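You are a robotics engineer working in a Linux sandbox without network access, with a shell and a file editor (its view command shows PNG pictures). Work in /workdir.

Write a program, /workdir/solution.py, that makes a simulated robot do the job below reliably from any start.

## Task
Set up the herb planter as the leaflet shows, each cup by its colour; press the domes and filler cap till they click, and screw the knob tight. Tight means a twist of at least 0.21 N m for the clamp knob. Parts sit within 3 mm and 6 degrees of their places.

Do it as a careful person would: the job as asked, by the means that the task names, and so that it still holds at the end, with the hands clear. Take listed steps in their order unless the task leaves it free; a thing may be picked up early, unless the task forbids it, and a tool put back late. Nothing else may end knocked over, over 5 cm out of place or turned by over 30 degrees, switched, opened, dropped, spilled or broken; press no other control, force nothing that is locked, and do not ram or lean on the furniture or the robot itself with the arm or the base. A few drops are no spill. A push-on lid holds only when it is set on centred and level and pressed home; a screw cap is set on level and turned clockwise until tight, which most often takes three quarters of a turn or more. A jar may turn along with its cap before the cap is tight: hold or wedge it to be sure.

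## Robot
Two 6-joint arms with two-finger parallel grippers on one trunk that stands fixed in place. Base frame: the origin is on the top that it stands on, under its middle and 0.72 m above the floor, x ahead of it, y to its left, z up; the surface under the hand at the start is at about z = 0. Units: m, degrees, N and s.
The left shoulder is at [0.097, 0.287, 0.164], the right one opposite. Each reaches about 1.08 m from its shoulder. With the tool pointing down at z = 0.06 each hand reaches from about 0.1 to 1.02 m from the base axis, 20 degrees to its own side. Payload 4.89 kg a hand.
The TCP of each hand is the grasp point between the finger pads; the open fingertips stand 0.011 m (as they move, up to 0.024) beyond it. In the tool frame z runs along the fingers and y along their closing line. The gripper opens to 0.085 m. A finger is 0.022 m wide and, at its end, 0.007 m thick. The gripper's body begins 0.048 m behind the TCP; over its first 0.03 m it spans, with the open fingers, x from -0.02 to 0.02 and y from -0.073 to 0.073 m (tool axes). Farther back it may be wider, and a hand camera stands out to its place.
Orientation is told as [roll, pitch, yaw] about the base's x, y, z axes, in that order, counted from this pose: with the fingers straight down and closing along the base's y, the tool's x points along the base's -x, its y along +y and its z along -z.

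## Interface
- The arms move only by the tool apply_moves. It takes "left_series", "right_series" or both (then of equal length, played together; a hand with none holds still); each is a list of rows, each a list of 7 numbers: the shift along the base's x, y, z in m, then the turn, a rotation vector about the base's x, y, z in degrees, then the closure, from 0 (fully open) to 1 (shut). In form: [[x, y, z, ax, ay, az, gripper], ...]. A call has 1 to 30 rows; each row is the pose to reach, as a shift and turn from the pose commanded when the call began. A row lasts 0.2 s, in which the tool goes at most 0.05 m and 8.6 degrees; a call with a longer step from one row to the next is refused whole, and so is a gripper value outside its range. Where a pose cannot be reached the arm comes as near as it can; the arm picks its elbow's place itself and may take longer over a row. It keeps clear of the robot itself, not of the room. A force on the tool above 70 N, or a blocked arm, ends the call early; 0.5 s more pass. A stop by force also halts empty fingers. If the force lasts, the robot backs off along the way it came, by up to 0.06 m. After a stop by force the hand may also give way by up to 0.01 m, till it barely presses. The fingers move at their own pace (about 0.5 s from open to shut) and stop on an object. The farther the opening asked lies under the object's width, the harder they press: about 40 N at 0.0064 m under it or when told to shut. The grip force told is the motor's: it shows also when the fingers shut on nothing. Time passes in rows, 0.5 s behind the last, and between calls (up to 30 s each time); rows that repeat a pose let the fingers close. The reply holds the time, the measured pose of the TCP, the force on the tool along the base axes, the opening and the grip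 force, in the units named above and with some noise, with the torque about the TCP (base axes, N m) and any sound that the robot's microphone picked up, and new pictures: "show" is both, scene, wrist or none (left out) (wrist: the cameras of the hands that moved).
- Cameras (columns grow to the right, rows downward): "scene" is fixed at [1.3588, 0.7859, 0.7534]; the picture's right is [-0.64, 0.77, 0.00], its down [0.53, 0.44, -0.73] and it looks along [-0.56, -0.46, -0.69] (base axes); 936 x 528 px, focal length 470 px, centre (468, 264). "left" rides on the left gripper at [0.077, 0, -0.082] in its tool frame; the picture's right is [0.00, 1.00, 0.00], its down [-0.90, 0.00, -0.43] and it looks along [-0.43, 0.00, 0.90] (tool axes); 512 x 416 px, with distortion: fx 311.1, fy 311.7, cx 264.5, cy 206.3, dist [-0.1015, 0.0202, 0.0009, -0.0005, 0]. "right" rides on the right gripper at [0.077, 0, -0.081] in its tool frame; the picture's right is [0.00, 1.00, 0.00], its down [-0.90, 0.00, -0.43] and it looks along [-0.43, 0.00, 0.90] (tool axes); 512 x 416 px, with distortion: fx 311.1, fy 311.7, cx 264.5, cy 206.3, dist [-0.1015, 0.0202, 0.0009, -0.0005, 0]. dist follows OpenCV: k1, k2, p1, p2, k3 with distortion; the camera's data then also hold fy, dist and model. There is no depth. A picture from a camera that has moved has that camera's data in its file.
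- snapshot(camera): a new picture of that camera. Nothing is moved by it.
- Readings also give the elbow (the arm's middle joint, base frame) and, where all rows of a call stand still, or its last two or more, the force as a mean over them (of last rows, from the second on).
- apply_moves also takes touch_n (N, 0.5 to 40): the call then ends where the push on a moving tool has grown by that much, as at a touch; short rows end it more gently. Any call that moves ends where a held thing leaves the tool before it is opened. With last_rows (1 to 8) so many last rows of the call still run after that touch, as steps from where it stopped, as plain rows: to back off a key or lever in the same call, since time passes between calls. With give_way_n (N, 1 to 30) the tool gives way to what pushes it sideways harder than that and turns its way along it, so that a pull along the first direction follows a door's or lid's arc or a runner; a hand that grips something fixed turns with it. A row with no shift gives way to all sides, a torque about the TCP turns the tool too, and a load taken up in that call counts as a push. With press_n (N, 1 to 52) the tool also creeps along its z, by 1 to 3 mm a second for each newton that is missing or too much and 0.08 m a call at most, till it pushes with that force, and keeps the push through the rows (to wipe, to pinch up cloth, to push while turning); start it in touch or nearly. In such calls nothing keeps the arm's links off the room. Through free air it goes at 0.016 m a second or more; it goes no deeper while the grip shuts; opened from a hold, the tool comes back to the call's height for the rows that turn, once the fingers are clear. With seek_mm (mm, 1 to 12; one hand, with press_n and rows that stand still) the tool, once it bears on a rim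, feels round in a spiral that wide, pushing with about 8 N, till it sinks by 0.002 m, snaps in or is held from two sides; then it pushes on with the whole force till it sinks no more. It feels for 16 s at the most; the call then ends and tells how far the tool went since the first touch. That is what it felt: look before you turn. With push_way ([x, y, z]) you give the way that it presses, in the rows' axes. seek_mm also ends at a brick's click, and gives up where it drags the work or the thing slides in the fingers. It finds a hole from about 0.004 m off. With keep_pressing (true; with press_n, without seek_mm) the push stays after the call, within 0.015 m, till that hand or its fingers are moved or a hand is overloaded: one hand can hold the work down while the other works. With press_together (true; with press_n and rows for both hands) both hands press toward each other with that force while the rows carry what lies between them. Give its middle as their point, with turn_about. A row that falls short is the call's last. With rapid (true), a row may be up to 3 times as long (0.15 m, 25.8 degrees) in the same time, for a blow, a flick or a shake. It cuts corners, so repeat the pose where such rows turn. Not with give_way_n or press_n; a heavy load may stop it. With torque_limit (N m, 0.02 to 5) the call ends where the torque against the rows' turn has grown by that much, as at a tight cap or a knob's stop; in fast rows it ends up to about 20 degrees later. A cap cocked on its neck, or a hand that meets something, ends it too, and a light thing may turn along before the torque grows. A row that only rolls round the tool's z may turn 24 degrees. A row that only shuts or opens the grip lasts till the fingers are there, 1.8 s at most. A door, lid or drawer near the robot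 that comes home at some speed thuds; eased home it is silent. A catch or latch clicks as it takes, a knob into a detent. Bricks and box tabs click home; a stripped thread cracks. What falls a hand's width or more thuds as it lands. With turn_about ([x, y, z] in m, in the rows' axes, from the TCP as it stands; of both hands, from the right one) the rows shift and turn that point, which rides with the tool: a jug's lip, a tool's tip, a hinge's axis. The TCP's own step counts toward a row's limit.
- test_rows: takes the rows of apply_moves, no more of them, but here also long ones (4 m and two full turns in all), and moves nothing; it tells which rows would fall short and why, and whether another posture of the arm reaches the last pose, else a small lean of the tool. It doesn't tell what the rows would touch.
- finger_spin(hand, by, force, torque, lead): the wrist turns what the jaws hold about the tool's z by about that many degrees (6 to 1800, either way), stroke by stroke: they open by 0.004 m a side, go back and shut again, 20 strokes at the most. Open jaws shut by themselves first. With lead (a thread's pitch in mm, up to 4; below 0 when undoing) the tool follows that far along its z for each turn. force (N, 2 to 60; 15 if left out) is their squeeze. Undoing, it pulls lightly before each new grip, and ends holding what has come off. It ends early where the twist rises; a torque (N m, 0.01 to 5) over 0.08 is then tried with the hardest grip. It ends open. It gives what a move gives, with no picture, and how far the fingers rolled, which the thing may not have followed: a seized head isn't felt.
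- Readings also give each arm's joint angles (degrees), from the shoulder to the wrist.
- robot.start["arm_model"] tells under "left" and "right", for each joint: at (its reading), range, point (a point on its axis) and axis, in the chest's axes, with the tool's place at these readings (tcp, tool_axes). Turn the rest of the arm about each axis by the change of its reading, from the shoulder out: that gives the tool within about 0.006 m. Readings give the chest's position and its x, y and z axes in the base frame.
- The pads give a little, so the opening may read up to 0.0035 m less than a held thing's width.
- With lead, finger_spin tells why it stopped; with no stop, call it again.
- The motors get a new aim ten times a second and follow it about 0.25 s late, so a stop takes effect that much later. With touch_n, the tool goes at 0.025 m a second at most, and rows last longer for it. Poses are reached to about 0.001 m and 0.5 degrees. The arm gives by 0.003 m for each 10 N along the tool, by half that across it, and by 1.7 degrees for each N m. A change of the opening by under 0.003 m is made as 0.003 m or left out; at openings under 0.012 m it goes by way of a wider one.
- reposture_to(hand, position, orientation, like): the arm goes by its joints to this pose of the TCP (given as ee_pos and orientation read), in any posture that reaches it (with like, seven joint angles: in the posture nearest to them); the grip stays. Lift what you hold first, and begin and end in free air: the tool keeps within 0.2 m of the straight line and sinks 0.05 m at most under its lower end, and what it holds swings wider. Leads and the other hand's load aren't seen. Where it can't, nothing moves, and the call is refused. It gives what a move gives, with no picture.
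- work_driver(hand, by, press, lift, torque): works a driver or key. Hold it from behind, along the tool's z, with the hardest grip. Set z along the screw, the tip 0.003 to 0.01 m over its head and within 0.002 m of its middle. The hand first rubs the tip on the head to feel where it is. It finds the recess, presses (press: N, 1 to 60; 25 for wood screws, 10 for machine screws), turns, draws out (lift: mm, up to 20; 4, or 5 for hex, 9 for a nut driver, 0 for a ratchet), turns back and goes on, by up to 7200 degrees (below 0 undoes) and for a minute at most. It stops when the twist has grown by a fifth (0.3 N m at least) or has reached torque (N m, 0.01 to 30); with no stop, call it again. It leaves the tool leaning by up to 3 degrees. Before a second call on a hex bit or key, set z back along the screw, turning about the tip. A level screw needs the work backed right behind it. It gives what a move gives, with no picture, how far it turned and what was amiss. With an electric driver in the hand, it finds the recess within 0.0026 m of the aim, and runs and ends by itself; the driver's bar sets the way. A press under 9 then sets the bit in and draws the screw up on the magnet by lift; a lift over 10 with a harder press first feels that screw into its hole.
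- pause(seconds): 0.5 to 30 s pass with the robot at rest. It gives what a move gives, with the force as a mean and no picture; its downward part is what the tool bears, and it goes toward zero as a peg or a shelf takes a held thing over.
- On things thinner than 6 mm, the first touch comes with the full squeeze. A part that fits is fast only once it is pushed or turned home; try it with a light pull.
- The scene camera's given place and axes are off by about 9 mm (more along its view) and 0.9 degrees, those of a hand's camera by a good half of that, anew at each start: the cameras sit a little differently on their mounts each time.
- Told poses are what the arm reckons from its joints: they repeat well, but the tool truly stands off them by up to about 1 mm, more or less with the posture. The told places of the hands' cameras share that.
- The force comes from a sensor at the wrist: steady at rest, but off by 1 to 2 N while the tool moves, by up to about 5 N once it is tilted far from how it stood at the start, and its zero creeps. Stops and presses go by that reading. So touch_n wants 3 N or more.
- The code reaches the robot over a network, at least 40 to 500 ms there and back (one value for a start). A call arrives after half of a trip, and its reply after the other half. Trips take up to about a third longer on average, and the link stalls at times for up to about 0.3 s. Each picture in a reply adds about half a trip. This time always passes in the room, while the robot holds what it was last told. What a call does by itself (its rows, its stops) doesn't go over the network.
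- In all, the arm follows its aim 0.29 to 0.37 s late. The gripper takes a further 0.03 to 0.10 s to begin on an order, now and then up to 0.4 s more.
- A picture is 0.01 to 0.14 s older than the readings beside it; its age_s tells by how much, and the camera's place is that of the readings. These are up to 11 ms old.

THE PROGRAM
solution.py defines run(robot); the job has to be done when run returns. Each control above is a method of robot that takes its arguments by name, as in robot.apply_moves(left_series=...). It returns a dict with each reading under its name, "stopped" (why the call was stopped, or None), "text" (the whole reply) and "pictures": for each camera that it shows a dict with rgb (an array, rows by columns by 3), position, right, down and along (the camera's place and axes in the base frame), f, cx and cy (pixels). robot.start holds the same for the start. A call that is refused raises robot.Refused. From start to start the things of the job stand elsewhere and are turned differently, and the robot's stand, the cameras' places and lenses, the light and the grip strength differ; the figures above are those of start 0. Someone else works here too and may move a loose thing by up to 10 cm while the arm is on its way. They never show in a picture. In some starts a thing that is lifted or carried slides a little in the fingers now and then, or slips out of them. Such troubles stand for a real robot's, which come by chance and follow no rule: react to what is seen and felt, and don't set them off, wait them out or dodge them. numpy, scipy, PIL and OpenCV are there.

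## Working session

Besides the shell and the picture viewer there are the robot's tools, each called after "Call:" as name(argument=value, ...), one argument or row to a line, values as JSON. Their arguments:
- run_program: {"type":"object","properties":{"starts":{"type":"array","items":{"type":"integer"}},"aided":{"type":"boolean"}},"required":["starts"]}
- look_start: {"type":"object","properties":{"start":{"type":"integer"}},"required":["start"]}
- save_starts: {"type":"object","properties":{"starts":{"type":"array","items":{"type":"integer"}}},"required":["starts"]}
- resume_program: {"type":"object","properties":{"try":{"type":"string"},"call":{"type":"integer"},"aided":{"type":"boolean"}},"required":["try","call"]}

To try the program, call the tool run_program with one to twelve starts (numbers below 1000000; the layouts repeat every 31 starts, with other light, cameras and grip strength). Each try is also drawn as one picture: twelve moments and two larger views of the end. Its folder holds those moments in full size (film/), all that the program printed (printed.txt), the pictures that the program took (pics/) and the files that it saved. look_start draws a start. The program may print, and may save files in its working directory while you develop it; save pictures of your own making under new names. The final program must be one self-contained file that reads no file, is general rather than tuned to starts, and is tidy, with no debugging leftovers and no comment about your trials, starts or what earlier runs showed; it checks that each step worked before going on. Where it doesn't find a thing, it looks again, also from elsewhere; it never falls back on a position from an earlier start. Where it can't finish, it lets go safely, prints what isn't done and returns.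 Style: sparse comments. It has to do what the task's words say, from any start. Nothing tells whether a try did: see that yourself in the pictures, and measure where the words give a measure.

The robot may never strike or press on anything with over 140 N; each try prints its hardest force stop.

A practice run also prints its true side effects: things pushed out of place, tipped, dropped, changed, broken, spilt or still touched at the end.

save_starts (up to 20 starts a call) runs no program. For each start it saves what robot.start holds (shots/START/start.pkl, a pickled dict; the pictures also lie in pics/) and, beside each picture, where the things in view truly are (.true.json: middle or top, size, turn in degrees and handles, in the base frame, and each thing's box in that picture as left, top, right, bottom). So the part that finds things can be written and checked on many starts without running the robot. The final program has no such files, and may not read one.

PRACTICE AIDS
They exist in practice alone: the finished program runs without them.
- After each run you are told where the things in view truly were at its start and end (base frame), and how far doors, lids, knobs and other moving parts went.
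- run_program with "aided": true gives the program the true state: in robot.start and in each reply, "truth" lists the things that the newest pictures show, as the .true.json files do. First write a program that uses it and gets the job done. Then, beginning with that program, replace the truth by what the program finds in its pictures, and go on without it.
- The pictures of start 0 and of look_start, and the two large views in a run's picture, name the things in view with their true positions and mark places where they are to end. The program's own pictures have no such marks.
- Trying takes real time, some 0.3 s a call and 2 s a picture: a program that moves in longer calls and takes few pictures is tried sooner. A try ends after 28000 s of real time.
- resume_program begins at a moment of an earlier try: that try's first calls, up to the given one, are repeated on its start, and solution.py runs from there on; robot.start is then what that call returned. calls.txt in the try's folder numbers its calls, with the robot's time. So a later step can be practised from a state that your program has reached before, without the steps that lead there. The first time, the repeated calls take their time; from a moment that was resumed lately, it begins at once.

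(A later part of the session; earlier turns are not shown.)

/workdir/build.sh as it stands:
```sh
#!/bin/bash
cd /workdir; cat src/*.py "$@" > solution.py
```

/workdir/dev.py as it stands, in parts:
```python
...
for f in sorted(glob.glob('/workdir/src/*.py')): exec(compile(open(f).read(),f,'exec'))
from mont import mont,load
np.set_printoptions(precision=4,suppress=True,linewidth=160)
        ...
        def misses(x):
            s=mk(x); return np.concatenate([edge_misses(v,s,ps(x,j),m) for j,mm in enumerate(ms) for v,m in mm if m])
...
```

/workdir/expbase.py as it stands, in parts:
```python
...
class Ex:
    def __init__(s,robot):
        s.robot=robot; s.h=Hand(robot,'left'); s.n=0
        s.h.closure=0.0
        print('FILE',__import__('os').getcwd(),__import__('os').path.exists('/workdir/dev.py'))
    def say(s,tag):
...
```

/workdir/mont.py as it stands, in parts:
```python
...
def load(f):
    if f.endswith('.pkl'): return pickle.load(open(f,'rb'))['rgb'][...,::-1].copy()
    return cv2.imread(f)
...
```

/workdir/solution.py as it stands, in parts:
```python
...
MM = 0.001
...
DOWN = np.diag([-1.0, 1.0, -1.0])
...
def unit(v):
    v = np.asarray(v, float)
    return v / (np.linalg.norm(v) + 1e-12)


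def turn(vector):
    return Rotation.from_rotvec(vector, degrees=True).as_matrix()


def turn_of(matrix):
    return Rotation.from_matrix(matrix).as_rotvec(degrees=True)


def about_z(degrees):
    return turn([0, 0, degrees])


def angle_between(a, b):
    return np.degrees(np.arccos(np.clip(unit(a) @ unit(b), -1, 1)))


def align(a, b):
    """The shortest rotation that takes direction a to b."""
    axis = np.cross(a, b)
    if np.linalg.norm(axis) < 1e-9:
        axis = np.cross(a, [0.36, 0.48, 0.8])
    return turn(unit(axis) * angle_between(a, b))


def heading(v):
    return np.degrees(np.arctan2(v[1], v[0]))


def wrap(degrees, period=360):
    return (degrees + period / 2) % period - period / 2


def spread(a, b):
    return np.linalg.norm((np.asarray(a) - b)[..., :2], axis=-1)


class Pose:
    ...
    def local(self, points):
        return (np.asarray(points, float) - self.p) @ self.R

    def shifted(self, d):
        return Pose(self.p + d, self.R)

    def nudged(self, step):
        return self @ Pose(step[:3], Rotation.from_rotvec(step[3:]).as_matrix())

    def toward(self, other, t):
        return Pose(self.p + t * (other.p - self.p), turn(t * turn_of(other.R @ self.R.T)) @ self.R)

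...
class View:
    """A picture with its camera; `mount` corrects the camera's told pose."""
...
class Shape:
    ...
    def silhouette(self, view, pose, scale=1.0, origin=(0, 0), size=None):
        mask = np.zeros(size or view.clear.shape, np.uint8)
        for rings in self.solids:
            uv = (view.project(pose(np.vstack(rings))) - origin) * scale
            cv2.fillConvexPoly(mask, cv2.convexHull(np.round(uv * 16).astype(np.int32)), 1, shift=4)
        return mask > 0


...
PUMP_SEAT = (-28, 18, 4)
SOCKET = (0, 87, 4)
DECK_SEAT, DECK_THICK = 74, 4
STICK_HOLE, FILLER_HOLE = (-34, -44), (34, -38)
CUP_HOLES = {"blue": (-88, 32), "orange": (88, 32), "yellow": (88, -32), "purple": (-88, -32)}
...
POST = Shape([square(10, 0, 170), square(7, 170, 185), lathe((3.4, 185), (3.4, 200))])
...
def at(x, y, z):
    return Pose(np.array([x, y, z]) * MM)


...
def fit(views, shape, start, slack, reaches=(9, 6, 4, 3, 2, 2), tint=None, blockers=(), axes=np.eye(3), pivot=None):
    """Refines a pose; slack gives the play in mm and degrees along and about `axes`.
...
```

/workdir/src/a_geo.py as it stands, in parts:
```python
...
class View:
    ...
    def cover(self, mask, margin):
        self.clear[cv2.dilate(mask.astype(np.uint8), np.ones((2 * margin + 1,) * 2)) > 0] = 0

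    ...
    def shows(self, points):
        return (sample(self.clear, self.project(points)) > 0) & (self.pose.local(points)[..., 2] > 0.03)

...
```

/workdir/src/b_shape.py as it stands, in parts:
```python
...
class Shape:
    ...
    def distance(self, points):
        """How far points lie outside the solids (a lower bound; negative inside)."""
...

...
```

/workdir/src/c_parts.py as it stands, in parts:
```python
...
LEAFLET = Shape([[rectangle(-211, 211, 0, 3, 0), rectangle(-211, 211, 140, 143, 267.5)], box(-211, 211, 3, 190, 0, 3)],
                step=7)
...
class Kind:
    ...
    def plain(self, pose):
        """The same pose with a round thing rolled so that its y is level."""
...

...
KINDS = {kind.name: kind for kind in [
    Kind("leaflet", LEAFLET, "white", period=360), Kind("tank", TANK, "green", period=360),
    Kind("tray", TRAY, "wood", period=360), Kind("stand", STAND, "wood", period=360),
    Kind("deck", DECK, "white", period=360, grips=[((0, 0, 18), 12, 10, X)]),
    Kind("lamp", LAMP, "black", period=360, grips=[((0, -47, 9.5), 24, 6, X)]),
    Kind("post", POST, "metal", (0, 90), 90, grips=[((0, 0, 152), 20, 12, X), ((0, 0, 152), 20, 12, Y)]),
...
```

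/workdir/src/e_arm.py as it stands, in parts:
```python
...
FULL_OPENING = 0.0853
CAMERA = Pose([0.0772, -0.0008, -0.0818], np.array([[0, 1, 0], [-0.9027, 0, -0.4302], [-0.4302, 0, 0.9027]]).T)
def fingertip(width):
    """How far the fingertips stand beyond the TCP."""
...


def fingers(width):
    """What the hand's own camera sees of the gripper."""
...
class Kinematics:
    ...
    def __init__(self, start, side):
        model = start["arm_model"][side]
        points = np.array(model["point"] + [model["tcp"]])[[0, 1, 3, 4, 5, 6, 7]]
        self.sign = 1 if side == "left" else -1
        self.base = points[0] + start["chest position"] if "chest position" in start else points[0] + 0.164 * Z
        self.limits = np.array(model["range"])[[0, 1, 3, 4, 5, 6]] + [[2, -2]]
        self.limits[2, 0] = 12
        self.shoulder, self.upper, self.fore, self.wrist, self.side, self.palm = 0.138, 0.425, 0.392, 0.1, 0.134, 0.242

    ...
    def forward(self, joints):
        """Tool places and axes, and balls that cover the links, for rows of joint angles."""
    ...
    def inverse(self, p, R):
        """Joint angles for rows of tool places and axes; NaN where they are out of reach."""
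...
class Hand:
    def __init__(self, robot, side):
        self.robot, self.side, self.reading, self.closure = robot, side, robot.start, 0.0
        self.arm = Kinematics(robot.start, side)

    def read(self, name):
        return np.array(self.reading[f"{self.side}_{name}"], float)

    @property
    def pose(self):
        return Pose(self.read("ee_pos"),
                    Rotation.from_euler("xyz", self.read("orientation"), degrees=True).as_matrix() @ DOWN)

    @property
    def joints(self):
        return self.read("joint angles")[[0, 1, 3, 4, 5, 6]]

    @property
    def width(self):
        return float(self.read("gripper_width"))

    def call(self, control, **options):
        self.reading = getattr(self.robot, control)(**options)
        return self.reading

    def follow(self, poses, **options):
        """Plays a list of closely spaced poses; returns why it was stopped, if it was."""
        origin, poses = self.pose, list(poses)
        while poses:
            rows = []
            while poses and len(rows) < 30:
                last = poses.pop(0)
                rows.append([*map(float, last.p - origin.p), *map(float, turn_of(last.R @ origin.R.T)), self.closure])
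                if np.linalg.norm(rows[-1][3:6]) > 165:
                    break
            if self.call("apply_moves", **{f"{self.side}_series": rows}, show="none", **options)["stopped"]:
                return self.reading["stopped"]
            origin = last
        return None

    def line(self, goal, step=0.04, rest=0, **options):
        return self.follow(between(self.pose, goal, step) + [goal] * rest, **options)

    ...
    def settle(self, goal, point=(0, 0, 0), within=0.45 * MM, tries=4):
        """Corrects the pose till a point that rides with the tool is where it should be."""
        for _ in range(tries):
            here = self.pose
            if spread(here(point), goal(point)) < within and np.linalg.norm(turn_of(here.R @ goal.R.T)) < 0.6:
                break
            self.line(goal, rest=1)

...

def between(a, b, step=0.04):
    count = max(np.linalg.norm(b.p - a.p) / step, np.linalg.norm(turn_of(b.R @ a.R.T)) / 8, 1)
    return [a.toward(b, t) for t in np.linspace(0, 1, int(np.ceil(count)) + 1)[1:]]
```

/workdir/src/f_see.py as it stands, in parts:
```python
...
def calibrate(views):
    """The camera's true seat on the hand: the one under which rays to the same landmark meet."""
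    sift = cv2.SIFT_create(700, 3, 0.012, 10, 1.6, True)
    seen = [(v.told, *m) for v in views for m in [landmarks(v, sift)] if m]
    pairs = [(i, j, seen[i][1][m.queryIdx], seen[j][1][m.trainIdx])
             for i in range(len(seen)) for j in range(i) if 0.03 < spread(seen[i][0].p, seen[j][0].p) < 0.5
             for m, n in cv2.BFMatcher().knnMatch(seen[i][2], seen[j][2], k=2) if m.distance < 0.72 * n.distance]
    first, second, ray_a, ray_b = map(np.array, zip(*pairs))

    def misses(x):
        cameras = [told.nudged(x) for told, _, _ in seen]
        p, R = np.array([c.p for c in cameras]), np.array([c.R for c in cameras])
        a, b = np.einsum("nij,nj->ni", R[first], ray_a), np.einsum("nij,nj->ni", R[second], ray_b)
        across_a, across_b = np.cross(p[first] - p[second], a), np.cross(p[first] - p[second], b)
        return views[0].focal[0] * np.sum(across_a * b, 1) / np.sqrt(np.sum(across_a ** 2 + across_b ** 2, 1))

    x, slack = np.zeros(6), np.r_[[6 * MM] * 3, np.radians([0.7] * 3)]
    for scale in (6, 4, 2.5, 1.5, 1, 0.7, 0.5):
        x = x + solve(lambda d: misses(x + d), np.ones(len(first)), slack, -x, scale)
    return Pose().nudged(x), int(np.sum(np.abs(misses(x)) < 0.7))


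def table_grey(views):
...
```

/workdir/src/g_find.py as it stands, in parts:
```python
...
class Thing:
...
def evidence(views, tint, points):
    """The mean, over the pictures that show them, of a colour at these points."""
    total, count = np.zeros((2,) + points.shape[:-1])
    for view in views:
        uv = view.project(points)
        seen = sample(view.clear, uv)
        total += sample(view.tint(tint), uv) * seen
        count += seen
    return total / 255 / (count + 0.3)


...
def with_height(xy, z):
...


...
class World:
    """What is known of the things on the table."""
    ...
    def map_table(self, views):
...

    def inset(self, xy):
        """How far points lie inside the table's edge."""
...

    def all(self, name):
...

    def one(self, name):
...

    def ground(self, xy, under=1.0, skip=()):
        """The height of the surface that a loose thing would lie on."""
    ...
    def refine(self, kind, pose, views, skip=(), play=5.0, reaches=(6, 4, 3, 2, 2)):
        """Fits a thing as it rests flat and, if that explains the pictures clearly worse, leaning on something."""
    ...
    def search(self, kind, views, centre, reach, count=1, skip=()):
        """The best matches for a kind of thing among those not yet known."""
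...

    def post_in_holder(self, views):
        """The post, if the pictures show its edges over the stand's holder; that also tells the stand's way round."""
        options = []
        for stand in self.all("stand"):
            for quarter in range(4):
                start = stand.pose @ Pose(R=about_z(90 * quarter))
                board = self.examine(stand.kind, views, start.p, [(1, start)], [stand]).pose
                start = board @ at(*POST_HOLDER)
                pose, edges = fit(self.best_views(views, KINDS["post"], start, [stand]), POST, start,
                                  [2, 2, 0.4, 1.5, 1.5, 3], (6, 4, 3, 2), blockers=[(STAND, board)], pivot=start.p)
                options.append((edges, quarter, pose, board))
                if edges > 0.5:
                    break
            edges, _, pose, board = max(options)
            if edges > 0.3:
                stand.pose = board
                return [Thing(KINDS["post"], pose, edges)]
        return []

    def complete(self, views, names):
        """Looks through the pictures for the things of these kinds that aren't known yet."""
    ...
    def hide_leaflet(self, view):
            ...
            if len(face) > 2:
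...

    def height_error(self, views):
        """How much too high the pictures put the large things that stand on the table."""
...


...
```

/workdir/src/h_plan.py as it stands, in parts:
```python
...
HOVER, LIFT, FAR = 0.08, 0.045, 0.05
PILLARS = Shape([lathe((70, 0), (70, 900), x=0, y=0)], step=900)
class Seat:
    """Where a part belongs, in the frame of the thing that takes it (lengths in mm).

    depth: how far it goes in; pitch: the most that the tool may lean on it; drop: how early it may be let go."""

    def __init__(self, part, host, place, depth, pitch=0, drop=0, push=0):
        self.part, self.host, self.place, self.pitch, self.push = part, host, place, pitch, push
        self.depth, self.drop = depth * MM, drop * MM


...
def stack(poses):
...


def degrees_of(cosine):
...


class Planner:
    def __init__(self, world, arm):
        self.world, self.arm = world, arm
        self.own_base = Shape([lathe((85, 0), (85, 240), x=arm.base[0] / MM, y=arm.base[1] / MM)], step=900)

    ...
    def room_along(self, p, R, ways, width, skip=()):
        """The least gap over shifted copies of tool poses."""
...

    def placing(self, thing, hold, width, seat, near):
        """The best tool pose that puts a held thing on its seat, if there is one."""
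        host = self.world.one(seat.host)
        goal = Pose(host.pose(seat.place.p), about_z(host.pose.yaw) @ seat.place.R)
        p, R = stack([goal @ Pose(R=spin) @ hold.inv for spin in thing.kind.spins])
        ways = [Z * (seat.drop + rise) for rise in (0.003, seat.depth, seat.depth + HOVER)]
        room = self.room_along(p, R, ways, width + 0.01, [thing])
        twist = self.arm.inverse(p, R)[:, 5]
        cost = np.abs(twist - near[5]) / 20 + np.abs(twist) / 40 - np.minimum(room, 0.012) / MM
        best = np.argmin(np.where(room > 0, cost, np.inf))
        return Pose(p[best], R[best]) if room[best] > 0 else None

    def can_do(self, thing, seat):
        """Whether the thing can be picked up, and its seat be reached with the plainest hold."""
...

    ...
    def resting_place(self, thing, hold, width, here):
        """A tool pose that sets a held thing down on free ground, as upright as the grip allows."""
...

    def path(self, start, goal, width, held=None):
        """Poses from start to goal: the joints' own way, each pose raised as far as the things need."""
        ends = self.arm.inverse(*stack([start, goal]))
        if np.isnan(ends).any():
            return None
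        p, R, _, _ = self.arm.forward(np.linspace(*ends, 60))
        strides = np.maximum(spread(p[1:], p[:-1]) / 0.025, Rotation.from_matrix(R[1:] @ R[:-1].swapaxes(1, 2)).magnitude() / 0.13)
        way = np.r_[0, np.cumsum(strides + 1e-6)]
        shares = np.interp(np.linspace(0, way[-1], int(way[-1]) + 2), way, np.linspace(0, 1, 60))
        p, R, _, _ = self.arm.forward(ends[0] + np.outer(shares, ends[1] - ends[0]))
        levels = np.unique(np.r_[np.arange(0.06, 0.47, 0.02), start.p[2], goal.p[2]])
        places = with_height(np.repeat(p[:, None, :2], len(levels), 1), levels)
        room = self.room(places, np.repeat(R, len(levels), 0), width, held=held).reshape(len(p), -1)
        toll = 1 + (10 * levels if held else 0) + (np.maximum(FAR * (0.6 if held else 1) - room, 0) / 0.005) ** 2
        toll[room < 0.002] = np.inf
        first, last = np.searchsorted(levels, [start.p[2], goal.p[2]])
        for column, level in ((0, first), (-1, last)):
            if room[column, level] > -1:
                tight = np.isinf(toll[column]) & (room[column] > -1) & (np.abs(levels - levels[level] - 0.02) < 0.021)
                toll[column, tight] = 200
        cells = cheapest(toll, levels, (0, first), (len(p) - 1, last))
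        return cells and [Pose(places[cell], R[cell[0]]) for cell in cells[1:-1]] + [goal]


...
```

```bash
cd /workdir; python - <<'E'
s=open('src/h_plan.py').read()
s=s.replace('''    def path(self, start, goal, width, held=None):''','''    def viewpoint(self, point, distance, width, near, eyes=()):
        """A tool pose near the joint angles `near` from which the camera sees a point from a new side."""
        bearing = heading(point - self.arm.base)
        R = np.array([about_z(bearing) @ turn([0, -lean, 0]) @ about_z(spin) @ DOWN
                      for lean in (0, 15, 30, 45, -15) for spin in range(0, 360, 20)])
        eye = point - distance * R @ CAMERA.axis
        p = eye - R @ CAMERA.p
        room = self.room(p, R, width)
        cost = np.abs(self.arm.inverse(p, R) - near).max(1) + degrees_of((eye - point)[:, 2] / distance)
        cost += 2 * np.maximum(0.04 - room, 0) / MM
        cost += 300 * (self.gaps(np.linspace(point + 0.16 * (eye - point), eye, 25, axis=1), 0.0) < 0.004)
        for other in eyes:
            cost += 8 * np.maximum(25 - degrees_of((eye - point) @ unit(other - point) / distance), 0)
        best = np.argmin(np.where(room > 0.012, cost, np.inf))
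        return Pose(p[best], R[best]) if room[best] > 0.012 else None

    def leaflet_grips(self, leaflet):
        """Tool poses that pinch the middle of the leaflet's top edge, in the leaflet's frame."""
        z = unit([0, -140, -267.5])
        p = np.array([0, 141.5, 267.5]) * MM + (0.024 - fingertip(0)) * z
        return [Pose(p, np.c_[x, np.cross(z, x), z]) for x in (X, -X)]

    def leaflet_fits(self, leaflet, pose):
        """Whether the leaflet would stand on the table there, touching nothing."""
        points = pose(LEAFLET.points)
        others = [t for t in self.world.things if t is not leaflet]
        gaps = [t.shape.distance(t.pose.local(points)).min() for t in others]
        gaps += [LEAFLET.distance(pose.local(t.pose(t.shape.outline))).min() for t in others]
        gaps += [shape.distance(points).min() - 0.02 for shape in (PILLARS, self.own_base)]
        return min(gaps) > 0.002 and self.world.inset(pose([0, 0.09, 0])) > 0

    def path(self, start, goal, width, held=None):''')
s=s.replace('''def __init__(self, part, host, place, depth, pitch=0, drop=0, push=0):
        self.part, self.host, self.place, self.pitch, self.push = part, host, place, pitch, push
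        self.depth, self.drop = depth * MM, drop * MM''','''def __init__(self, part, host, place, depth, pitch=0, drop=0, push=0, peek=(0, 0, 25)):
        self.part, self.host, self.place, self.pitch, self.push = part, host, place, pitch, push
        self.depth, self.drop, self.peek = depth * MM, drop * MM, np.array(peek) * MM''')
s=s.replace('''    depth: how far it goes in; pitch: the most that the tool may lean on it; drop: how early it may be let go."""''','''    depth: how far it goes in; pitch: the most that the tool may lean on it; drop: how early it may be let go;
    push: the force that clicks it home; peek: from where over the rim it is aimed."""''')
s=s.replace('''        self.world, self.arm = world, arm
''','''        self.world, self.arm = world, arm
''')
s=s.replace('''        host = self.world.one(seat.host)
        goal = Pose(host.pose(seat.place.p), about_z(host.pose.yaw) @ seat.place.R)
        p, R = stack([goal @''','''        goal = self.goal(seat)
        p, R = stack([goal @''')
s=s.replace('''    def placing(self''','''    def goal(self, seat):
        return self.world.one(seat.host).pose @ seat.place

    def placing(self''')
s=s.replace("        cost = np.abs(twist - near[5]) / 20 + np.abs(twist) / 40 - np.minimum(room, 0.012) / MM\n","        cost = np.abs(twist - near[5]) / 20 + np.abs(twist) / 40 - np.minimum(room, 0.012) / MM\n")
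s=s.replace("        strides = np.maximum(spread(p[1:], p[:-1]) / 0.025, Rotation.from_matrix(R[1:] @ R[:-1].swapaxes(1, 2)).magnitude() / 0.13)\n        way = np.r_[0, np.cumsum(strides + 1e-6)]","        turns = Rotation.from_matrix(R[1:] @ R[:-1].swapaxes(1, 2)).magnitude()\n        way = np.r_[0, np.cumsum(np.maximum(spread(p[1:], p[:-1]) / 0.025, turns / 0.13) + 1e-6)]")
s=s.replace("def leaflet_grips(self, leaflet):","def leaflet_grips(self):")
open('src/h_plan.py','w').write(s)
E
cat > src/i_job.py <<'E'


# ---------------------------------------------------------------- the job

CUP_LEVEL = DECK_THICK - 40.3
SEATS = [Seat("pump", "tank", at(*PUMP_SEAT), 11, peek=(0, 0, 80)),
         Seat("deck", "tank", at(0, 0, DECK_SEAT), 6, peek=(0, 0, 120)),
         *[Seat(colour, "deck", at(*hole, CUP_LEVEL), 40.3, 16, 4) for colour, hole in CUP_HOLES.items()],
         *[Seat("pellet", "deck", at(*hole, CUP_LEVEL + 6.5), 50, 46, 12) for hole in CUP_HOLES.values()],
         *[Seat("dome", "deck", at(*hole, CUP_LEVEL + 49.5), 20, push=40) for hole in CUP_HOLES.values()],
         Seat("stick", "deck", at(*STICK_HOLE, DECK_THICK - 49.7), 49.7, 53, 8),
         Seat("cap", "deck", at(*FILLER_HOLE, DECK_THICK - 9.6), 9.6, push=40),
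         Seat("post", "tank", at(*SOCKET), 56), Seat("lamp", "post", at(0, 0, 170), 30, peek=(0, -45, 20)),
         Seat("knob", "post", at(0, 0, 188), 12)]
# Bearing and radius from the shoulder, the hand's spin and its outward lean.
SURVEY = [(10, 0.58, 0, 0), (33, 0.72, 0, 0), (12, 0.76, 55, 0), (28, 0.82, 150, -25), (8, 0.86, 155, -25),
          (4, 0.70, 160, 15), (-14, 0.76, 105, 0), (-18, 0.58, 150, 20), (-45, 0.62, 120, 0), (-72, 0.45, 60, -10),
          (-52, 0.38, -20, -15), (-26, 0.50, 0, -15), (-12, 0.58, -70, -10), (-2, 0.78, -10, 0)]
TOUCH = 5


class Mishap(Exception):
    """A step went wrong in a way that another try may mend."""


class Job:
    def __init__(self, robot):
        self.robot, self.hand = robot, Hand(robot, "left")
        self.world = World(self.hand.arm.base)
        self.planner = Planner(self.world, self.hand.arm)
        self.mount = self.grey = self.leaflet_place = None
        self.held = self.grip = None

    # ------------------------------------------------------------ moving

    def move(self, poses, touch=None, **options):
        """Plays poses; tells whether a touch ended them, and raises if anything else did."""
        stopped = self.hand.follow(poses, **options, **({"touch_n": touch} if touch else {}))
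        if stopped: note("stopped", stopped[:110] if "as much as was asked" not in stopped else "touch")  # dev
        if self.held and self.hand.width < 0.55 * self.grip.width:
            thing, self.held = self.held[0], None
            thing.pose = self.hand.pose @ Pose(-thing.shape.middle)
            thing.score = 0
            raise Mishap(f"the {thing.name} slipped out")
        if stopped and not (touch and "as much as was asked" in stopped):
            raise Mishap("the hand was stopped")
        return bool(stopped)

    def line(self, goal, step=0.02, rest=0, **options):
        return self.move(between(self.hand.pose, goal, step) + [goal] * rest, **options)

    def settle(self, goal, point=(0, 0, 0), within=0.4 * MM):
        """Corrects the pose till a point that rides with the tool is where it should be."""
        for _ in range(4):
            self.line(goal, rest=1)
            here = self.hand.pose
            if spread(here(point), goal(point)) < within and np.linalg.norm(turn_of(here.R @ goal.R.T)) < 0.5:
                break

    def travel(self, goal):
        start, width = self.hand.pose, self.grip.width if self.held else self.hand.aperture
        poses = self.planner.path(start, goal, width, self.held)
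        for bearing, radius in ((0, 0.7), (-15, 0.65), (-35, 0.55), (10, 0.7)):
            if poses is None:
                via = Pose(self.world.base * [1, 1, 0] + about_z(bearing) @ [radius, 0, 0.34], DOWN)
                via.R = about_z(bearing + wrap(start.toward(goal, 0.5).yaw - 180 - bearing).clip(-150, 150)) @ DOWN
                legs = [self.planner.path(a, b, width, self.held) for a, b in ((start, via), (via, goal))]
                poses = legs[0] + legs[1] if all(legs) else None
                note("via", bearing, poses is not None)  # dev
        if poses is None:
            raise Mishap("no way")
        self.move(poses + [goal])

    # ------------------------------------------------------------ looking

    def picture(self):
        view = View(self.robot.snapshot(camera="left")["pictures"]["left"], self.mount, self.grey)
        view.cover(fingers(self.hand.width).silhouette(view, self.hand.pose), 4)
        return view

    def look(self):
        view = self.picture()
        self.world.hide_leaflet(view)
        return view

    def go_to_see(self, point, distance, views=(), near=None):
        eyes = [view.pose.p for view in views]
        near = self.hand.joints if near is None else near
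        for share in (1, 1.2, 0.85, 1.45):
            pose = self.planner.viewpoint(point, share * distance, self.hand.aperture, near, eyes)
            if pose:
                return self.travel(pose)
        raise Mishap("no way")

    def survey_poses(self):
        for bearing, radius, spin, lean in SURVEY:
            place = about_z(bearing) @ [radius, 0, 0.34 if radius < 0.7 else 0.31]
            yield Pose(self.world.base * [1, 1, 0] + place, about_z(bearing + spin) @ turn([0, -lean, 0]) @ DOWN)

    def survey(self):
        """Clears the right arm away, looks over the whole table, calibrates the camera and finds everything."""
        hand, right, world = self.hand, Hand(self.robot, "right"), self.world
        self.line(Pose([*hand.pose.p[:2], 0.36], hand.pose.R), 0.04)
        raised = right.pose.shifted(0.05 * Z)
        right.follow(between(right.pose, raised) + between(raised, Pose(right.arm.base + [0.29, 0.02, 0.24], DOWN)))
        shots = []
        for goal in self.survey_poses():
            ends = hand.joints, hand.arm.inverse(goal.p, goal.R)[0]
            p, R, _, _ = hand.arm.forward(np.linspace(*ends, int(len(between(hand.pose, goal)) * 1.15) + 2))
            self.move([Pose(*pose) for pose in zip(p[1:], R[1:])] + [goal])
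            shots.append((self.robot.snapshot(camera="left")["pictures"]["left"], hand.pose))

        def seen():
            views = [View(picture, self.mount, self.grey) for picture, _ in shots]
            for view, (_, pose) in zip(views, shots):
                view.cover(fingers(FULL_OPENING).silhouette(view, pose), 4 if self.mount else 30)
            return views

        self.mount = calibrate(seen())
        self.grey = table_grey(seen())
        views = seen()
        world.map_table(views)
        world.complete(views, ["tank", "tray"])
        correction = Pose(world.height_error(views) * CAMERA.R[2])
        self.mount = self.mount @ correction
        for view in views:
            view.pose = view.pose @ correction
        world.things = [world.refine(thing.kind, thing.pose, views, [thing]) for thing in world.things]
        world.complete(views, KINDS)
        note("mount", self.mount.p / MM, [(t.name, round(float(t.score), 2)) for t in world.things if t.score < 0.5], len(world.things))  # dev

    def look_for(self, name, around=None):
        """Searches for a missing thing: first about a place, then over the whole table."""
        world, kind, views = self.world, KINDS[name], []
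        if around is not None:
            point = with_height(around[:2], world.ground(around[:2]))
            for _ in range(3):
                self.go_to_see(point, 0.4, views)
                views.append(self.look())
            found = name == "post" and world.post_in_holder(views) or world.search(kind, views, point, 0.3)
            note("look_for", name, [(t.middle, t.score) for t in found])  # dev
            if found and found[0].score > 0.42:
                world.things += found
                return
        for goal in self.survey_poses():
            if self.planner.room(goal.p, goal.R, self.hand.aperture) > 0.01:
                self.travel(goal)
                views.append(self.look())
        self.check_large(views, world.centre, 1)
        for thing in [t for t in world.things if t.kind.grips and not t.home]:
            if not world.track(thing, views):
                world.things.remove(thing)
        world.complete(views, KINDS)

    def check_large(self, views, point, radius):
        """Follows the tank and the stand, should they have been moved."""
        for thing in self.world.all("tank") + [t for t in self.world.all("post") if not t.home]:
            if thing.shape.distance(thing.pose.local(point)) < radius and self.world.well_seen(thing, views):
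                self.world.track(thing, views)

    def check_planter(self):
        """Finds the tank anew from two sides."""
        tank, views = self.world.one("tank"), []
        for _ in range(2):
            self.go_to_see(tank.middle + 0.03 * Z, 0.4, views)
            views.append(self.look())
        self.world.track(tank, views)

    # ------------------------------------------------------------ picking up

    def choose(self, seat):
        """The loose part of this kind that is nearest to the arm."""
        loose = [thing for thing in self.world.all(seat.part) if not thing.home]
        for thing in loose:
            if thing.score == 0:
                self.world.things.remove(thing)
                self.look_for(thing.name, thing.middle)
                return self.choose(seat)
        if not loose:
            self.look_for(seat.part)
            loose = [thing for thing in self.world.all(seat.part) if not thing.home]
        if not loose or not self.world.one(seat.host):
            raise Mishap(f"the {seat.part} or the {seat.host} isn't to be seen")
        return min(loose, key=lambda thing: spread(thing.middle, self.world.base))

    def sight(self, thing, views):
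        """Takes another picture of a thing and fits it anew; returns the pictures that still hold."""
        before, views = thing.middle, views[-2:] + [self.look()]
        if not self.world.track(thing, views):
            thing.score = 0
            raise Mishap(f"the {thing.name} is gone")
        note("sight", thing.name, (thing.middle - before) / MM, f"tilt {thing.pose.tilt:.0f} score {thing.score:.2f}")  # dev
        return views if np.linalg.norm(thing.middle - before) < 0.012 else views[-1:]

    def pick(self, thing, seat):
        hand, planner = self.hand, self.planner
        grip = planner.grip(thing, seat, hand.joints)
        hover = grip and grip.tool @ Pose(-HOVER * Z)
        hand.aim_at(grip.opening + 0.01 if grip else FULL_OPENING)
        self.go_to_see(thing.middle, 0.3, [Pose(hover(CAMERA.p))] if grip else [],
                       hand.arm.inverse(hover.p, hover.R)[0] if grip else None)
        views = self.sight(thing, [])
        self.check_large(views, thing.middle, 0.2)
        for _ in range(4):
            if not planner.can_do(thing, seat):
                raise Mishap("no way")
            grip = planner.grip(thing, seat, hand.joints)
            hover = grip.tool @ Pose(-HOVER * Z)
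            if len(views) > 1 and np.linalg.norm(hover.p - hand.pose.p) < 0.03 and len(between(hand.pose, hover)) < 5:
                break
            hand.aim_at(max(grip.opening, 0.06))
            self.travel(hover)
            views = self.sight(thing, views)
        else:
            raise Mishap(f"the {thing.name} can't be made out")
        hand.aim_at(grip.opening)
        self.settle(hover, within=0.8 * MM)
        if self.line(grip.tool, 0.01, touch=TOUCH):
            if np.linalg.norm(hand.pose.p - grip.tool.p) > 0.004:
                raise Mishap(f"something is in the way of the {thing.name}")
        if np.linalg.norm(hand.pose.p - grip.tool.p) > 0.0012:
            self.line(grip.tool, rest=1, touch=TOUCH)
        hand.open_to(0)
        note("grip", thing.name, f"tilt {angle_between(grip.tool.axis, -Z):.0f} direct {grip.direct} w {hand.width / MM:.1f}/{grip.width / MM:.1f}", (hand.pose.p - grip.tool.p) / MM, hand.read("force"))  # dev
        if not -0.006 < hand.width - grip.width < 0.004:
            raise Mishap(f"the {thing.name} isn't gripped well")
        self.grip, self.held = grip, (thing, grip.tool.inv @ thing.kind.plain(thing.pose))
        slid = hand.pose.local(grip.tool.p) * [1, 0, 1]
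        self.held = thing, Pose(slid) @ self.held[1]
        self.line(hand.pose.shifted(LIFT * Z), 0.012)

    def check_hold(self, view):
        """Measures how the held thing sits in the fingers."""
        (thing, hold), tool = self.held, self.hand.pose
        pivot, spin = tool(self.grip.tool.local(self.grip.point)), 0.5
        tint = None if thing.name == "post" else thing.kind.tint
        fits = [fit([view], thing.shape, tool @ hold, slack, reaches, tint, axes=tool.R, pivot=pivot)
                for slack, reaches in (([0.7, 0.5, 0.5, 0.4, 1.5, spin], (5, 4, 3, 2, 2)),
                                       ([4, 1, 4, 1, 9, spin], (20, 14, 9, 6, 4, 3, 2)))]
        for pose, score in fits:  # dev
            note("hold", thing.name, ((tool.inv @ pose).p - hold.p) / MM, turn_of((tool.inv @ pose).R @ hold.R.T), f"{score:.2f}")  # dev
        pose, score = fits[int(fits[1][1] > fits[0][1] + 0.06)]
        self.held = thing, tool.inv @ pose
        thing.pose = pose
        return score

    # ------------------------------------------------------------ putting down

    def release(self):
        thing, hold = self.held
        thing.pose, self.held = self.hand.pose @ hold, None
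        self.hand.open_to(self.grip.width + 0.009)
        here = self.hand.pose
        ways = [0.06 * unit(Z - share * here.axis) for share in (9, 1, 0)]
        rooms = [self.planner.room(here.p + way, here.R, self.hand.aperture)[0] for way in ways]
        self.line(here.shifted(ways[int(np.argmax(np.minimum(rooms, 0.002)))]), 0.012)

    def set_aside(self):
        """Sets the held thing down where it can be taken better."""
        thing, hold = self.held
        tool = self.planner.resting_place(thing, hold, self.grip.width, self.hand.pose)
        if tool is None:
            raise Mishap("no way")
        self.travel(tool.shifted(0.04 * Z))
        goal = tool @ hold
        self.check_hold(self.look())
        tool = Pose(R=align(thing.pose.axis, goal.axis)) @ Pose(R=self.hand.pose.R)
        tool.p = goal.p - tool.R @ self.held[1].p
        self.line(tool.shifted(0.03 * Z))
        self.line(tool.shifted(-0.008 * Z), 0.005, touch=TOUCH - 1)
        note("aside", thing.name, goal.p, f"tilt {goal.tilt:.0f} tool {angle_between(tool.axis, -Z):.0f}", (self.hand.pose.p - tool.p) / MM)  # dev
        self.release()

    def aimed(self, seat):
        """The tool pose nearest to the present one that has the held part on its seat."""
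        (thing, hold), goal = self.held, self.planner.goal(seat)
        now = self.hand.pose @ hold
        if thing.kind.period:
            R = max((goal.R @ spin for spin in thing.kind.spins), key=lambda R: np.trace(R.T @ now.R))
        else:
            R = align(now.axis, goal.axis) @ now.R
        return Pose(goal.p, R) @ hold.inv

    def height_left(self, seat):
        return (self.hand.pose @ self.held[1]).p[2] - self.planner.goal(seat).p[2]

    def aim(self, seat):
        """Fits the held part and what takes it in one picture."""
        view, host = self.look(), self.world.one(seat.host)
        self.check_hold(view)
        before = host.pose  # dev
        score = self.world.fix_host(host, [view])
        note("host", host.name, (self.planner.goal(seat).p - (before @ seat.place).p) / MM, f"{host.pose.yaw - before.yaw:.2f} {score:.2f}")  # dev
        return score > 0.25

    def insert(self, seat):
        thing, hold = self.held
        tool = self.planner.placing(thing, hold, self.grip.width, seat, self.hand.joints)
        if tool is None:
            return self.set_aside()
        self.travel(tool.shifted(seat.depth * Z + self.planner.goal(seat).R @ seat.peek))
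        if not self.aim(seat):
            self.line(self.hand.pose.shifted(0.06 * Z))
            self.world.track(self.world.one("tank"), [self.look()])
            raise Mishap("the planter isn't where it was")
        self.line(self.aimed(seat).shifted((seat.depth + 0.02) * Z))
        if not seat.pitch and not seat.push:
            self.line(self.aimed(seat).shifted((seat.depth + 0.006) * Z), 0.005, rest=1, touch=TOUCH)
            self.aim(seat)
        tool = self.aimed(seat)
        self.settle(tool.shifted((seat.depth + 0.004) * Z), self.held[1].p)
        tool.p[:2] = self.hand.pose.p[:2]
        self.line(Pose(tool.p - 0.005 * Z, self.hand.pose.R), 0.005, touch=TOUCH)
        note("down", thing.name, f"left {self.height_left(seat) / MM:.1f}", ((self.hand.pose @ self.held[1]).p - self.planner.goal(seat).p)[:2] / MM, self.hand.read("force"))  # dev
        if thing.name == "knob":
            self.screw(seat)
        elif seat.push:
            self.click(seat)
        elif self.height_left(seat) > seat.drop + 0.003:
            self.move([self.hand.pose] * 3, press_n=10, seek_mm=4, push_way=[0, 0, -1])
            note("seek", f"left {self.height_left(seat) / MM:.1f}", ((self.hand.pose @ self.held[1]).p - self.planner.goal(seat).p)[:2] / MM, self.hand.said)  # dev
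            if self.height_left(seat) > seat.drop + 0.003:
                raise Mishap(f"the {thing.name} doesn't go in")
        if self.held:
            self.release()
        self.confirm(thing, seat)

    def click(self, seat):
        for force in (0.7 * seat.push, seat.push, 50):
            self.move([self.hand.pose] * 8, press_n=force)
            note("press", force, f"left {self.height_left(seat) / MM:.1f}", self.hand.said, self.hand.read("force"))  # dev
            if "snap" in self.hand.said or "click" in self.hand.said:
                return
        raise Mishap(f"the {seat.part} doesn't click")

    def screw(self, seat):
        for _ in range(4):
            self.hand.call("finger_spin", hand="left", by=1080, force=20, torque=0.3, lead=1.0)
            note("spin", f"left {self.height_left(seat) / MM:.1f}", self.hand.said, self.hand.width)  # dev
            if self.hand.reading["stopped"]:
                break

    def confirm(self, thing, seat):
        """Checks in a picture that a part has stayed on its seat."""
        goal, view = self.planner.goal(seat), self.look()
        R = max((goal.R @ spin for spin in thing.kind.spins), key=lambda R: np.trace(R.T @ thing.pose.R))
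        thing.pose = Pose(goal.p, R)
        blockers = self.world.blockers(thing.middle, thing.shape.radius, [view], [thing])
        pose, score = fit([view], thing.shape, thing.pose, [1.5, 1.5, 1.5, 2, 2, 2 * bool(thing.kind.period)], (6, 4, 3, 2, 2), None, blockers)
        note("confirm", thing.name, (pose(thing.shape.middle) - thing.middle) / MM, f"tilt {pose.tilt:.1f} yaw {wrap(pose.yaw - thing.pose.yaw):.1f} {score:.2f}")  # dev
        thing.home = True

    # ------------------------------------------------------------ the leaflet

    def shift_leaflet(self, leaflet, goal):
        """Pinches the leaflet's top edge and carries it, just off the table, to a pose."""
        hand, planner = self.hand, self.planner

        def room(pose, grip):
            tool, kept, leaflet.pose = pose @ grip, leaflet.pose, pose
            gap = planner.room_along(tool.p, tool.R, [0 * Z, -HOVER * tool.axis], 0.035, [leaflet])[0]
            leaflet.pose = kept
            return gap

        grip = max(planner.leaflet_grips(), key=lambda g: min(room(leaflet.pose, g), room(goal, g)))
        if min(room(leaflet.pose, grip), room(goal, grip)) < 0:
            raise Mishap("the leaflet is out of reach")
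        self.see_leaflet(leaflet)
        hand.aim_at(0.035)
        self.travel(leaflet.pose @ grip @ Pose(-HOVER * Z))
        if self.line(leaflet.pose @ grip, 0.01, touch=3):
            raise Mishap("the leaflet isn't where it was seen")
        hand.open_to(0)
        note("leaflet grip", hand.width, hand.read("force"), hand.read("moment"))  # dev
        if hand.width > 0.001:
            motion = goal @ leaflet.pose.inv
            start = hand.pose
            end, up = motion @ start, 0.006 * Z
            self.move(between(start, start.shifted(up)) + between(start.shifted(up), end.shifted(up), 0.008))
            note("leaflet carried", hand.width, hand.read("force"), hand.read("moment"))  # dev
            self.line(end, rest=1)
            leaflet.pose = goal
        hand.open_to(0.035)
        self.line(hand.pose @ Pose(-HOVER * Z), 0.012)
        self.see_leaflet(leaflet)

    def see_leaflet(self, leaflet):
        views = []
        self.hand.aim_at(FULL_OPENING)
        for _ in range(2):
            self.go_to_see(leaflet.pose([0, 0.03, 0.14]), 0.38, views)
            views.append(self.picture())
        before = leaflet.pose  # dev
        found = self.world.track(leaflet, views)
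        note("leaflet", found, (leaflet.pose.p - before.p) / MM, leaflet.pose.yaw - before.yaw, leaflet.score)  # dev

    def make_way(self, seat):
        """Moves the leaflet as little as lets the arm reach the parts that it bars."""
        world, planner, leaflet = self.world, self.planner, self.world.one("leaflet")
        if leaflet is None:
            return
        start = leaflet.pose
        seats = {s.part: s for s in SEATS[SEATS.index(seat):][::-1] if s.host != "post"}
        jobs = [(t, seats[t.name]) for t in world.things if t.name in seats and not t.home]
        jobs = [job for job in jobs if world.one(job[1].host).home or job[1].host == "tank" or True]
        barred = [job for job in jobs if not planner.can_do(*job)]
        leaflet.pose = start.shifted(Z)
        barred = [job for job in barred if planner.can_do(*job)]
        best = (-1, None)
        for way in [far * unit(d) for far in (0.02, 0.05, 0.08, 0.11, 0.14, 0.18) for d in (Y, Y + X, Y - X)]:
            leaflet.pose, goal = start @ Pose(way), start @ Pose(way + 0.02 * unit(way))
            if planner.leaflet_fits(leaflet, goal):
                freed = sum(planner.can_do(*job) for job in barred)
                best = max(best, (freed, goal), key=lambda b: b[0])
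                if freed == len(barred):
                    break
        leaflet.pose = start
        note("make_way", [t.name for t, _ in barred], best[0], best[1] and start.local(best[1].p))  # dev
        if best[1]:
            self.leaflet_place = self.leaflet_place or start
            self.shift_leaflet(leaflet, best[1])

    def restore_leaflet(self):
        leaflet = self.world.one("leaflet")
        for _ in range(3):
            if not self.leaflet_place or spread(leaflet.middle, self.leaflet_place(LEAFLET.middle)) < 0.012:
                return
            goals = [self.leaflet_place.toward(leaflet.pose, share) for share in np.arange(0, 1, 0.05)]
            goal = next((pose for pose in goals if self.planner.leaflet_fits(leaflet, pose)), None)
            if goal:
                self.shift_leaflet(leaflet, goal)

    # ------------------------------------------------------------ the steps

    def back_off(self):
        """Lifts the hand out of whatever it has met."""
        if not self.held and self.hand.closure == 1:
            self.hand.open_to(min(self.hand.width + 0.016, FULL_OPENING))
        here = self.hand.pose
        ways = [0.05 * Z, -0.05 * here.axis] if self.held else [-0.05 * here.axis, 0.05 * Z]
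        for way in ways:
            if not np.isnan(self.hand.arm.inverse(here.p + way, here.R)).any():
                return self.line(here.shifted(way), 0.012)

    def do(self, seat):
        """Brings one part home; tells whether that worked."""
        before, failures = sum(thing.home for thing in self.world.things), 0
        for _ in range(14):
            try:
                if not self.held:
                    self.pick(self.choose(seat), seat)
                if self.grip.direct and failures < 3:
                    self.insert(seat)
                else:
                    failures = 0
                    self.set_aside()
            except Mishap as mishap:
                note("MISHAP", mishap)  # dev
                failures += bool(self.held)
                try:
                    self.back_off()
                    if str(mishap) == "no way" and not self.held:
                        self.make_way(seat)
                except Mishap as other:
                    note("MISHAP2", other)  # dev
            if sum(thing.home for thing in self.world.things) > before:
                return True
        return False


def run(robot):
    job = Job(robot)
    job.survey()
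    left = list(SEATS)
    while left and job.do(left[0]):
        left.pop(0)
    job.restore_leaflet()
    print("Not done: " + ", ".join(seat.part for seat in left) if left else "Done.")
E
python - <<'E'
s=open('/workdir/src/i_job.py').read()
s=s.replace("        jobs = [job for job in jobs if world.one(job[1].host).home or job[1].host == \"tank\" or True]\n","")
s=s.replace("        eyes = [view.pose.p for view in views]\n","")
s=s.replace("def go_to_see(self, point, distance, views=(), near=None):","def go_to_see(self, point, distance, views=(), near=None, eyes=()):\n        eyes = [view.pose.p for view in views] + list(eyes)")
s=s.replace('''        self.go_to_see(thing.middle, 0.3, [Pose(hover(CAMERA.p))] if grip else [],
                       hand.arm.inverse(hover.p, hover.R)[0] if grip else None)''','''        hint = {"near": hand.arm.inverse(hover.p, hover.R)[0], "eyes": [hover(CAMERA.p)]} if grip else {}
        self.go_to_see(thing.middle, 0.3, **hint)''')
s=s.replace("        hand.aim_at(grip.opening + 0.01 if grip else FULL_OPENING)\n","        hand.aim_at(FULL_OPENING)\n")
open('/workdir/src/i_job.py','w').write(s)

s=open('/workdir/src/h_plan.py').read()
s=s.replace('''        return self.world.one(seat.host).pose @ seat.place
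''','''        """The pose of a part on its seat, also while what takes it isn't in place yet."""
        host = self.world.one(seat.host)
        if host.home or host.name == "tank":
            return host.pose @ seat.place
        return self.goal(next(other for other in SEATS if other.part == host.name)) @ seat.place
''')
open('/workdir/src/h_plan.py','w').write(s)

s=open('/workdir/src/e_arm.py').read()
i=s.index('    def line(self, goal'); j=s.index('def between(')
s=s[:i]+'''    def aim_at(self, width):
        """Sets the opening that the fingers take with the next move."""
        self.closure = float(np.clip(1 - width / FULL_OPENING, 0, 1))

    def open_to(self, width):
        self.aim_at(width)
        self.call("apply_moves", **{f"{self.side}_series": [[0.0] * 6 + [self.closure]]}, show="none")


'''+s[j:]
s=s.replace('''    def call(self, control''','''    @property
    def aperture(self):
        return (1 - self.closure) * FULL_OPENING

    @property
    def said(self):
        """The lines of the last reply that aren't readings."""
        return " ".join(line for line in self.reading["text"].splitlines()
                        if not line.startswith(("left", "right", "chest", "time_s")))

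    def call(self, control''')
s=s.replace('''show="none", **options)["stopped"]:''','''show="none", **options)["stopped"]:''')
open('/workdir/src/e_arm.py','w').write(s)

s=open('/workdir/src/f_see.py').read()
s=s.replace("    return Pose().nudged(x), int(np.sum(np.abs(misses(x)) < 0.7))","    return Pose().nudged(x)")
open('/workdir/src/f_see.py','w').write(s)

s=open('/workdir/src/g_find.py').read()
s=s.replace('''    def post_in_holder(''','''    def well_seen(self, thing, views):
        return max(view.shows(thing.pose(thing.shape.outline)).mean() for view in views) > 0.6

    def planter(self):
        return [thing for thing in self.things if thing.home or thing.name == "tank"]

    def put(self, thing, pose):
        """Gives a thing a new pose; the tank and the parts in it move as one."""
        motion = pose @ thing.pose.inv
        for other in self.planter() if thing in self.planter() else [thing]:
            other.pose = motion @ other.pose

    def track(self, thing, views):
        """Finds a thing again, where it was or, in the newest picture, nearby."""
        found = self.refine(thing.kind, thing.pose, views, [thing], reaches=(9, 6, 4, 3, 2, 2))
        if found.score < 0.5:
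            skip = self.planter() if thing.name == "tank" else [thing]
            others = self.search(thing.kind, views if thing.kind.level else views[-1:], thing.middle, 0.15, 1, skip)
            note("track", thing.name, f"{found.score:.2f}", [((t.middle - thing.middle) / MM, round(t.pose.tilt), round(float(t.score), 2)) for t in others])  # dev
            found = max([found] + [t for t in others if t.score > found.score + 0.1], key=lambda t: t.score)
        if found.score < 0.25:
            return False
        self.put(thing, found.pose)
        thing.score = found.score
        return True

    def fix_host(self, host, views):
        """Refits a part of the planter closely; returns the share of its edges that are confirmed."""
        blockers = self.blockers(host.middle, host.shape.radius, views, [host])
        if host.name == "post":
            tank = self.one("tank")
            self.fix_host(tank, views)
            foot = host.pose([0, 0, 0.03])
            pose, score = fit(views, POST, host.pose, [0.4, 0.4, 0.2, 1, 1, 2], (7, 5, 3, 2, 2), None, blockers, pivot=foot)
            host.pose = pose
            return score
        pose, score = fit(views, host.shape, host.pose, [2, 2, 0.05, 0, 0, 1], (9, 6, 4, 3, 2, 2), host.kind.tint, blockers)
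        if score > 0.25:
            self.put(host, pose)
        return score

    def post_in_holder(''')
open('/workdir/src/g_find.py','w').write(s)
E
cat > devrun.py <<'E'


import os, pickle, sys, time, traceback
np.set_printoptions(precision=1, suppress=True, linewidth=200)
JOB = None
class Counted:
    def __init__(self, robot, n=0): self._r, self.n, self.t, self.last = robot, n, 0, None
    def __getattr__(self, name):
        f = getattr(self._r, name)
        if name in ("start", "Refused") or not callable(f): return f
        def g(**k):
            r = f(**k); self.n += 1; self.t = r.get("time_s", self.t)
            if name == "snapshot": self.last = r["pictures"][k["camera"]]
            if name == "snapshot" and JOB:
                os.makedirs("looks", exist_ok=True)
                pickle.dump(dict(pic=self.last, ee=JOB.hand.pose.p, R=JOB.hand.pose.R, w=JOB.hand.width, state=state(JOB)), open(f"looks/{self.n:03d}.pkl", "wb"))
            heard = [l for l in r.get("text", "").splitlines() if l.startswith("heard")]
            if heard: note(*heard)
            return r
        return g
def note(*a):
    print(f"{JOB.robot.n} {JOB.robot.t:.0f}s" if JOB else "", *a, flush=True)
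def pr(p): return p and (p.p, p.R)
def state(j):
    return dict(n=j.robot.n, mount=pr(j.mount), grey=j.grey, edges=j.world.edges, leaf=pr(j.leaflet_place), closure=j.hand.closure,
                things=[(t.name, t.pose.p, t.pose.R, t.score, t.home) for t in j.world.things], held=j.held and (j.world.things.index(j.held[0]), pr(j.held[1])))
def restore(j, s):
    j.mount, j.grey, j.world.edges, j.leaflet_place, j.hand.closure = Pose(*s["mount"]), s["grey"], s["edges"], s["leaf"] and Pose(*s["leaf"]), s["closure"]
    j.world.things = []
    for n, p, R, sc, home in s["things"]:
        t = Thing(KINDS[n], Pose(p, R), sc); t.home = home; j.world.things.append(t)
real_run, real_init, real_do, real_survey = run, Job.__init__, Job.do, Job.survey
RESUME = None
def run(robot):
    global RESUME
    if robot.start.get("time_s", 0) > 1:
        RESUME = pickle.load(open(open("/workdir/resume.txt").read().strip(), "rb"))
        robot.start.setdefault("arm_model", pickle.load(open("/workdir/arm_model.pkl", "rb")))
    def init(self, r):
        global JOB
        real_init(self, r); JOB = self
    def do(self, seat):
        k = SEATS.index(seat)
        if RESUME and k < RESUME["k"]: return True
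        pickle.dump(dict(state(self), k=k), open(f"state{k}.pkl", "wb")); note("==== STEP", k, seat.part, f"cpu {time.process_time():.0f}")
        return real_do(self, seat)
    Job.__init__, Job.do = init, do
    if RESUME: Job.survey = lambda self: restore(self, RESUME)
    try:
        real_run(Counted(robot, RESUME["n"] if RESUME else 0))
    except Exception:
        traceback.print_exc(file=sys.stdout)
    note("END", f"cpu {time.process_time():.0f}")
E
python - <<'E'
s=open('/workdir/dev.py').read()
s=s.replace("from mont import","def note(*a): print(*a)\nfrom mont import")
open('/workdir/dev.py','w').write(s)
import pickle,glob
st=pickle.load(open('/workdir/runs/010_start26/survey.pkl','rb'))['start']; pickle.dump(st['arm_model'],open('/workdir/arm_model.pkl','wb')); print([k for k in st if 'left' not in k and 'right' not in k])
E
./build.sh devrun.py; python -c "import solution"; wc -l solution.py
```

```text
['stopped', 'text', 'time_s', 'chest position', 'chest axes', 'pictures', 'arm_model']
1800 solution.py
```

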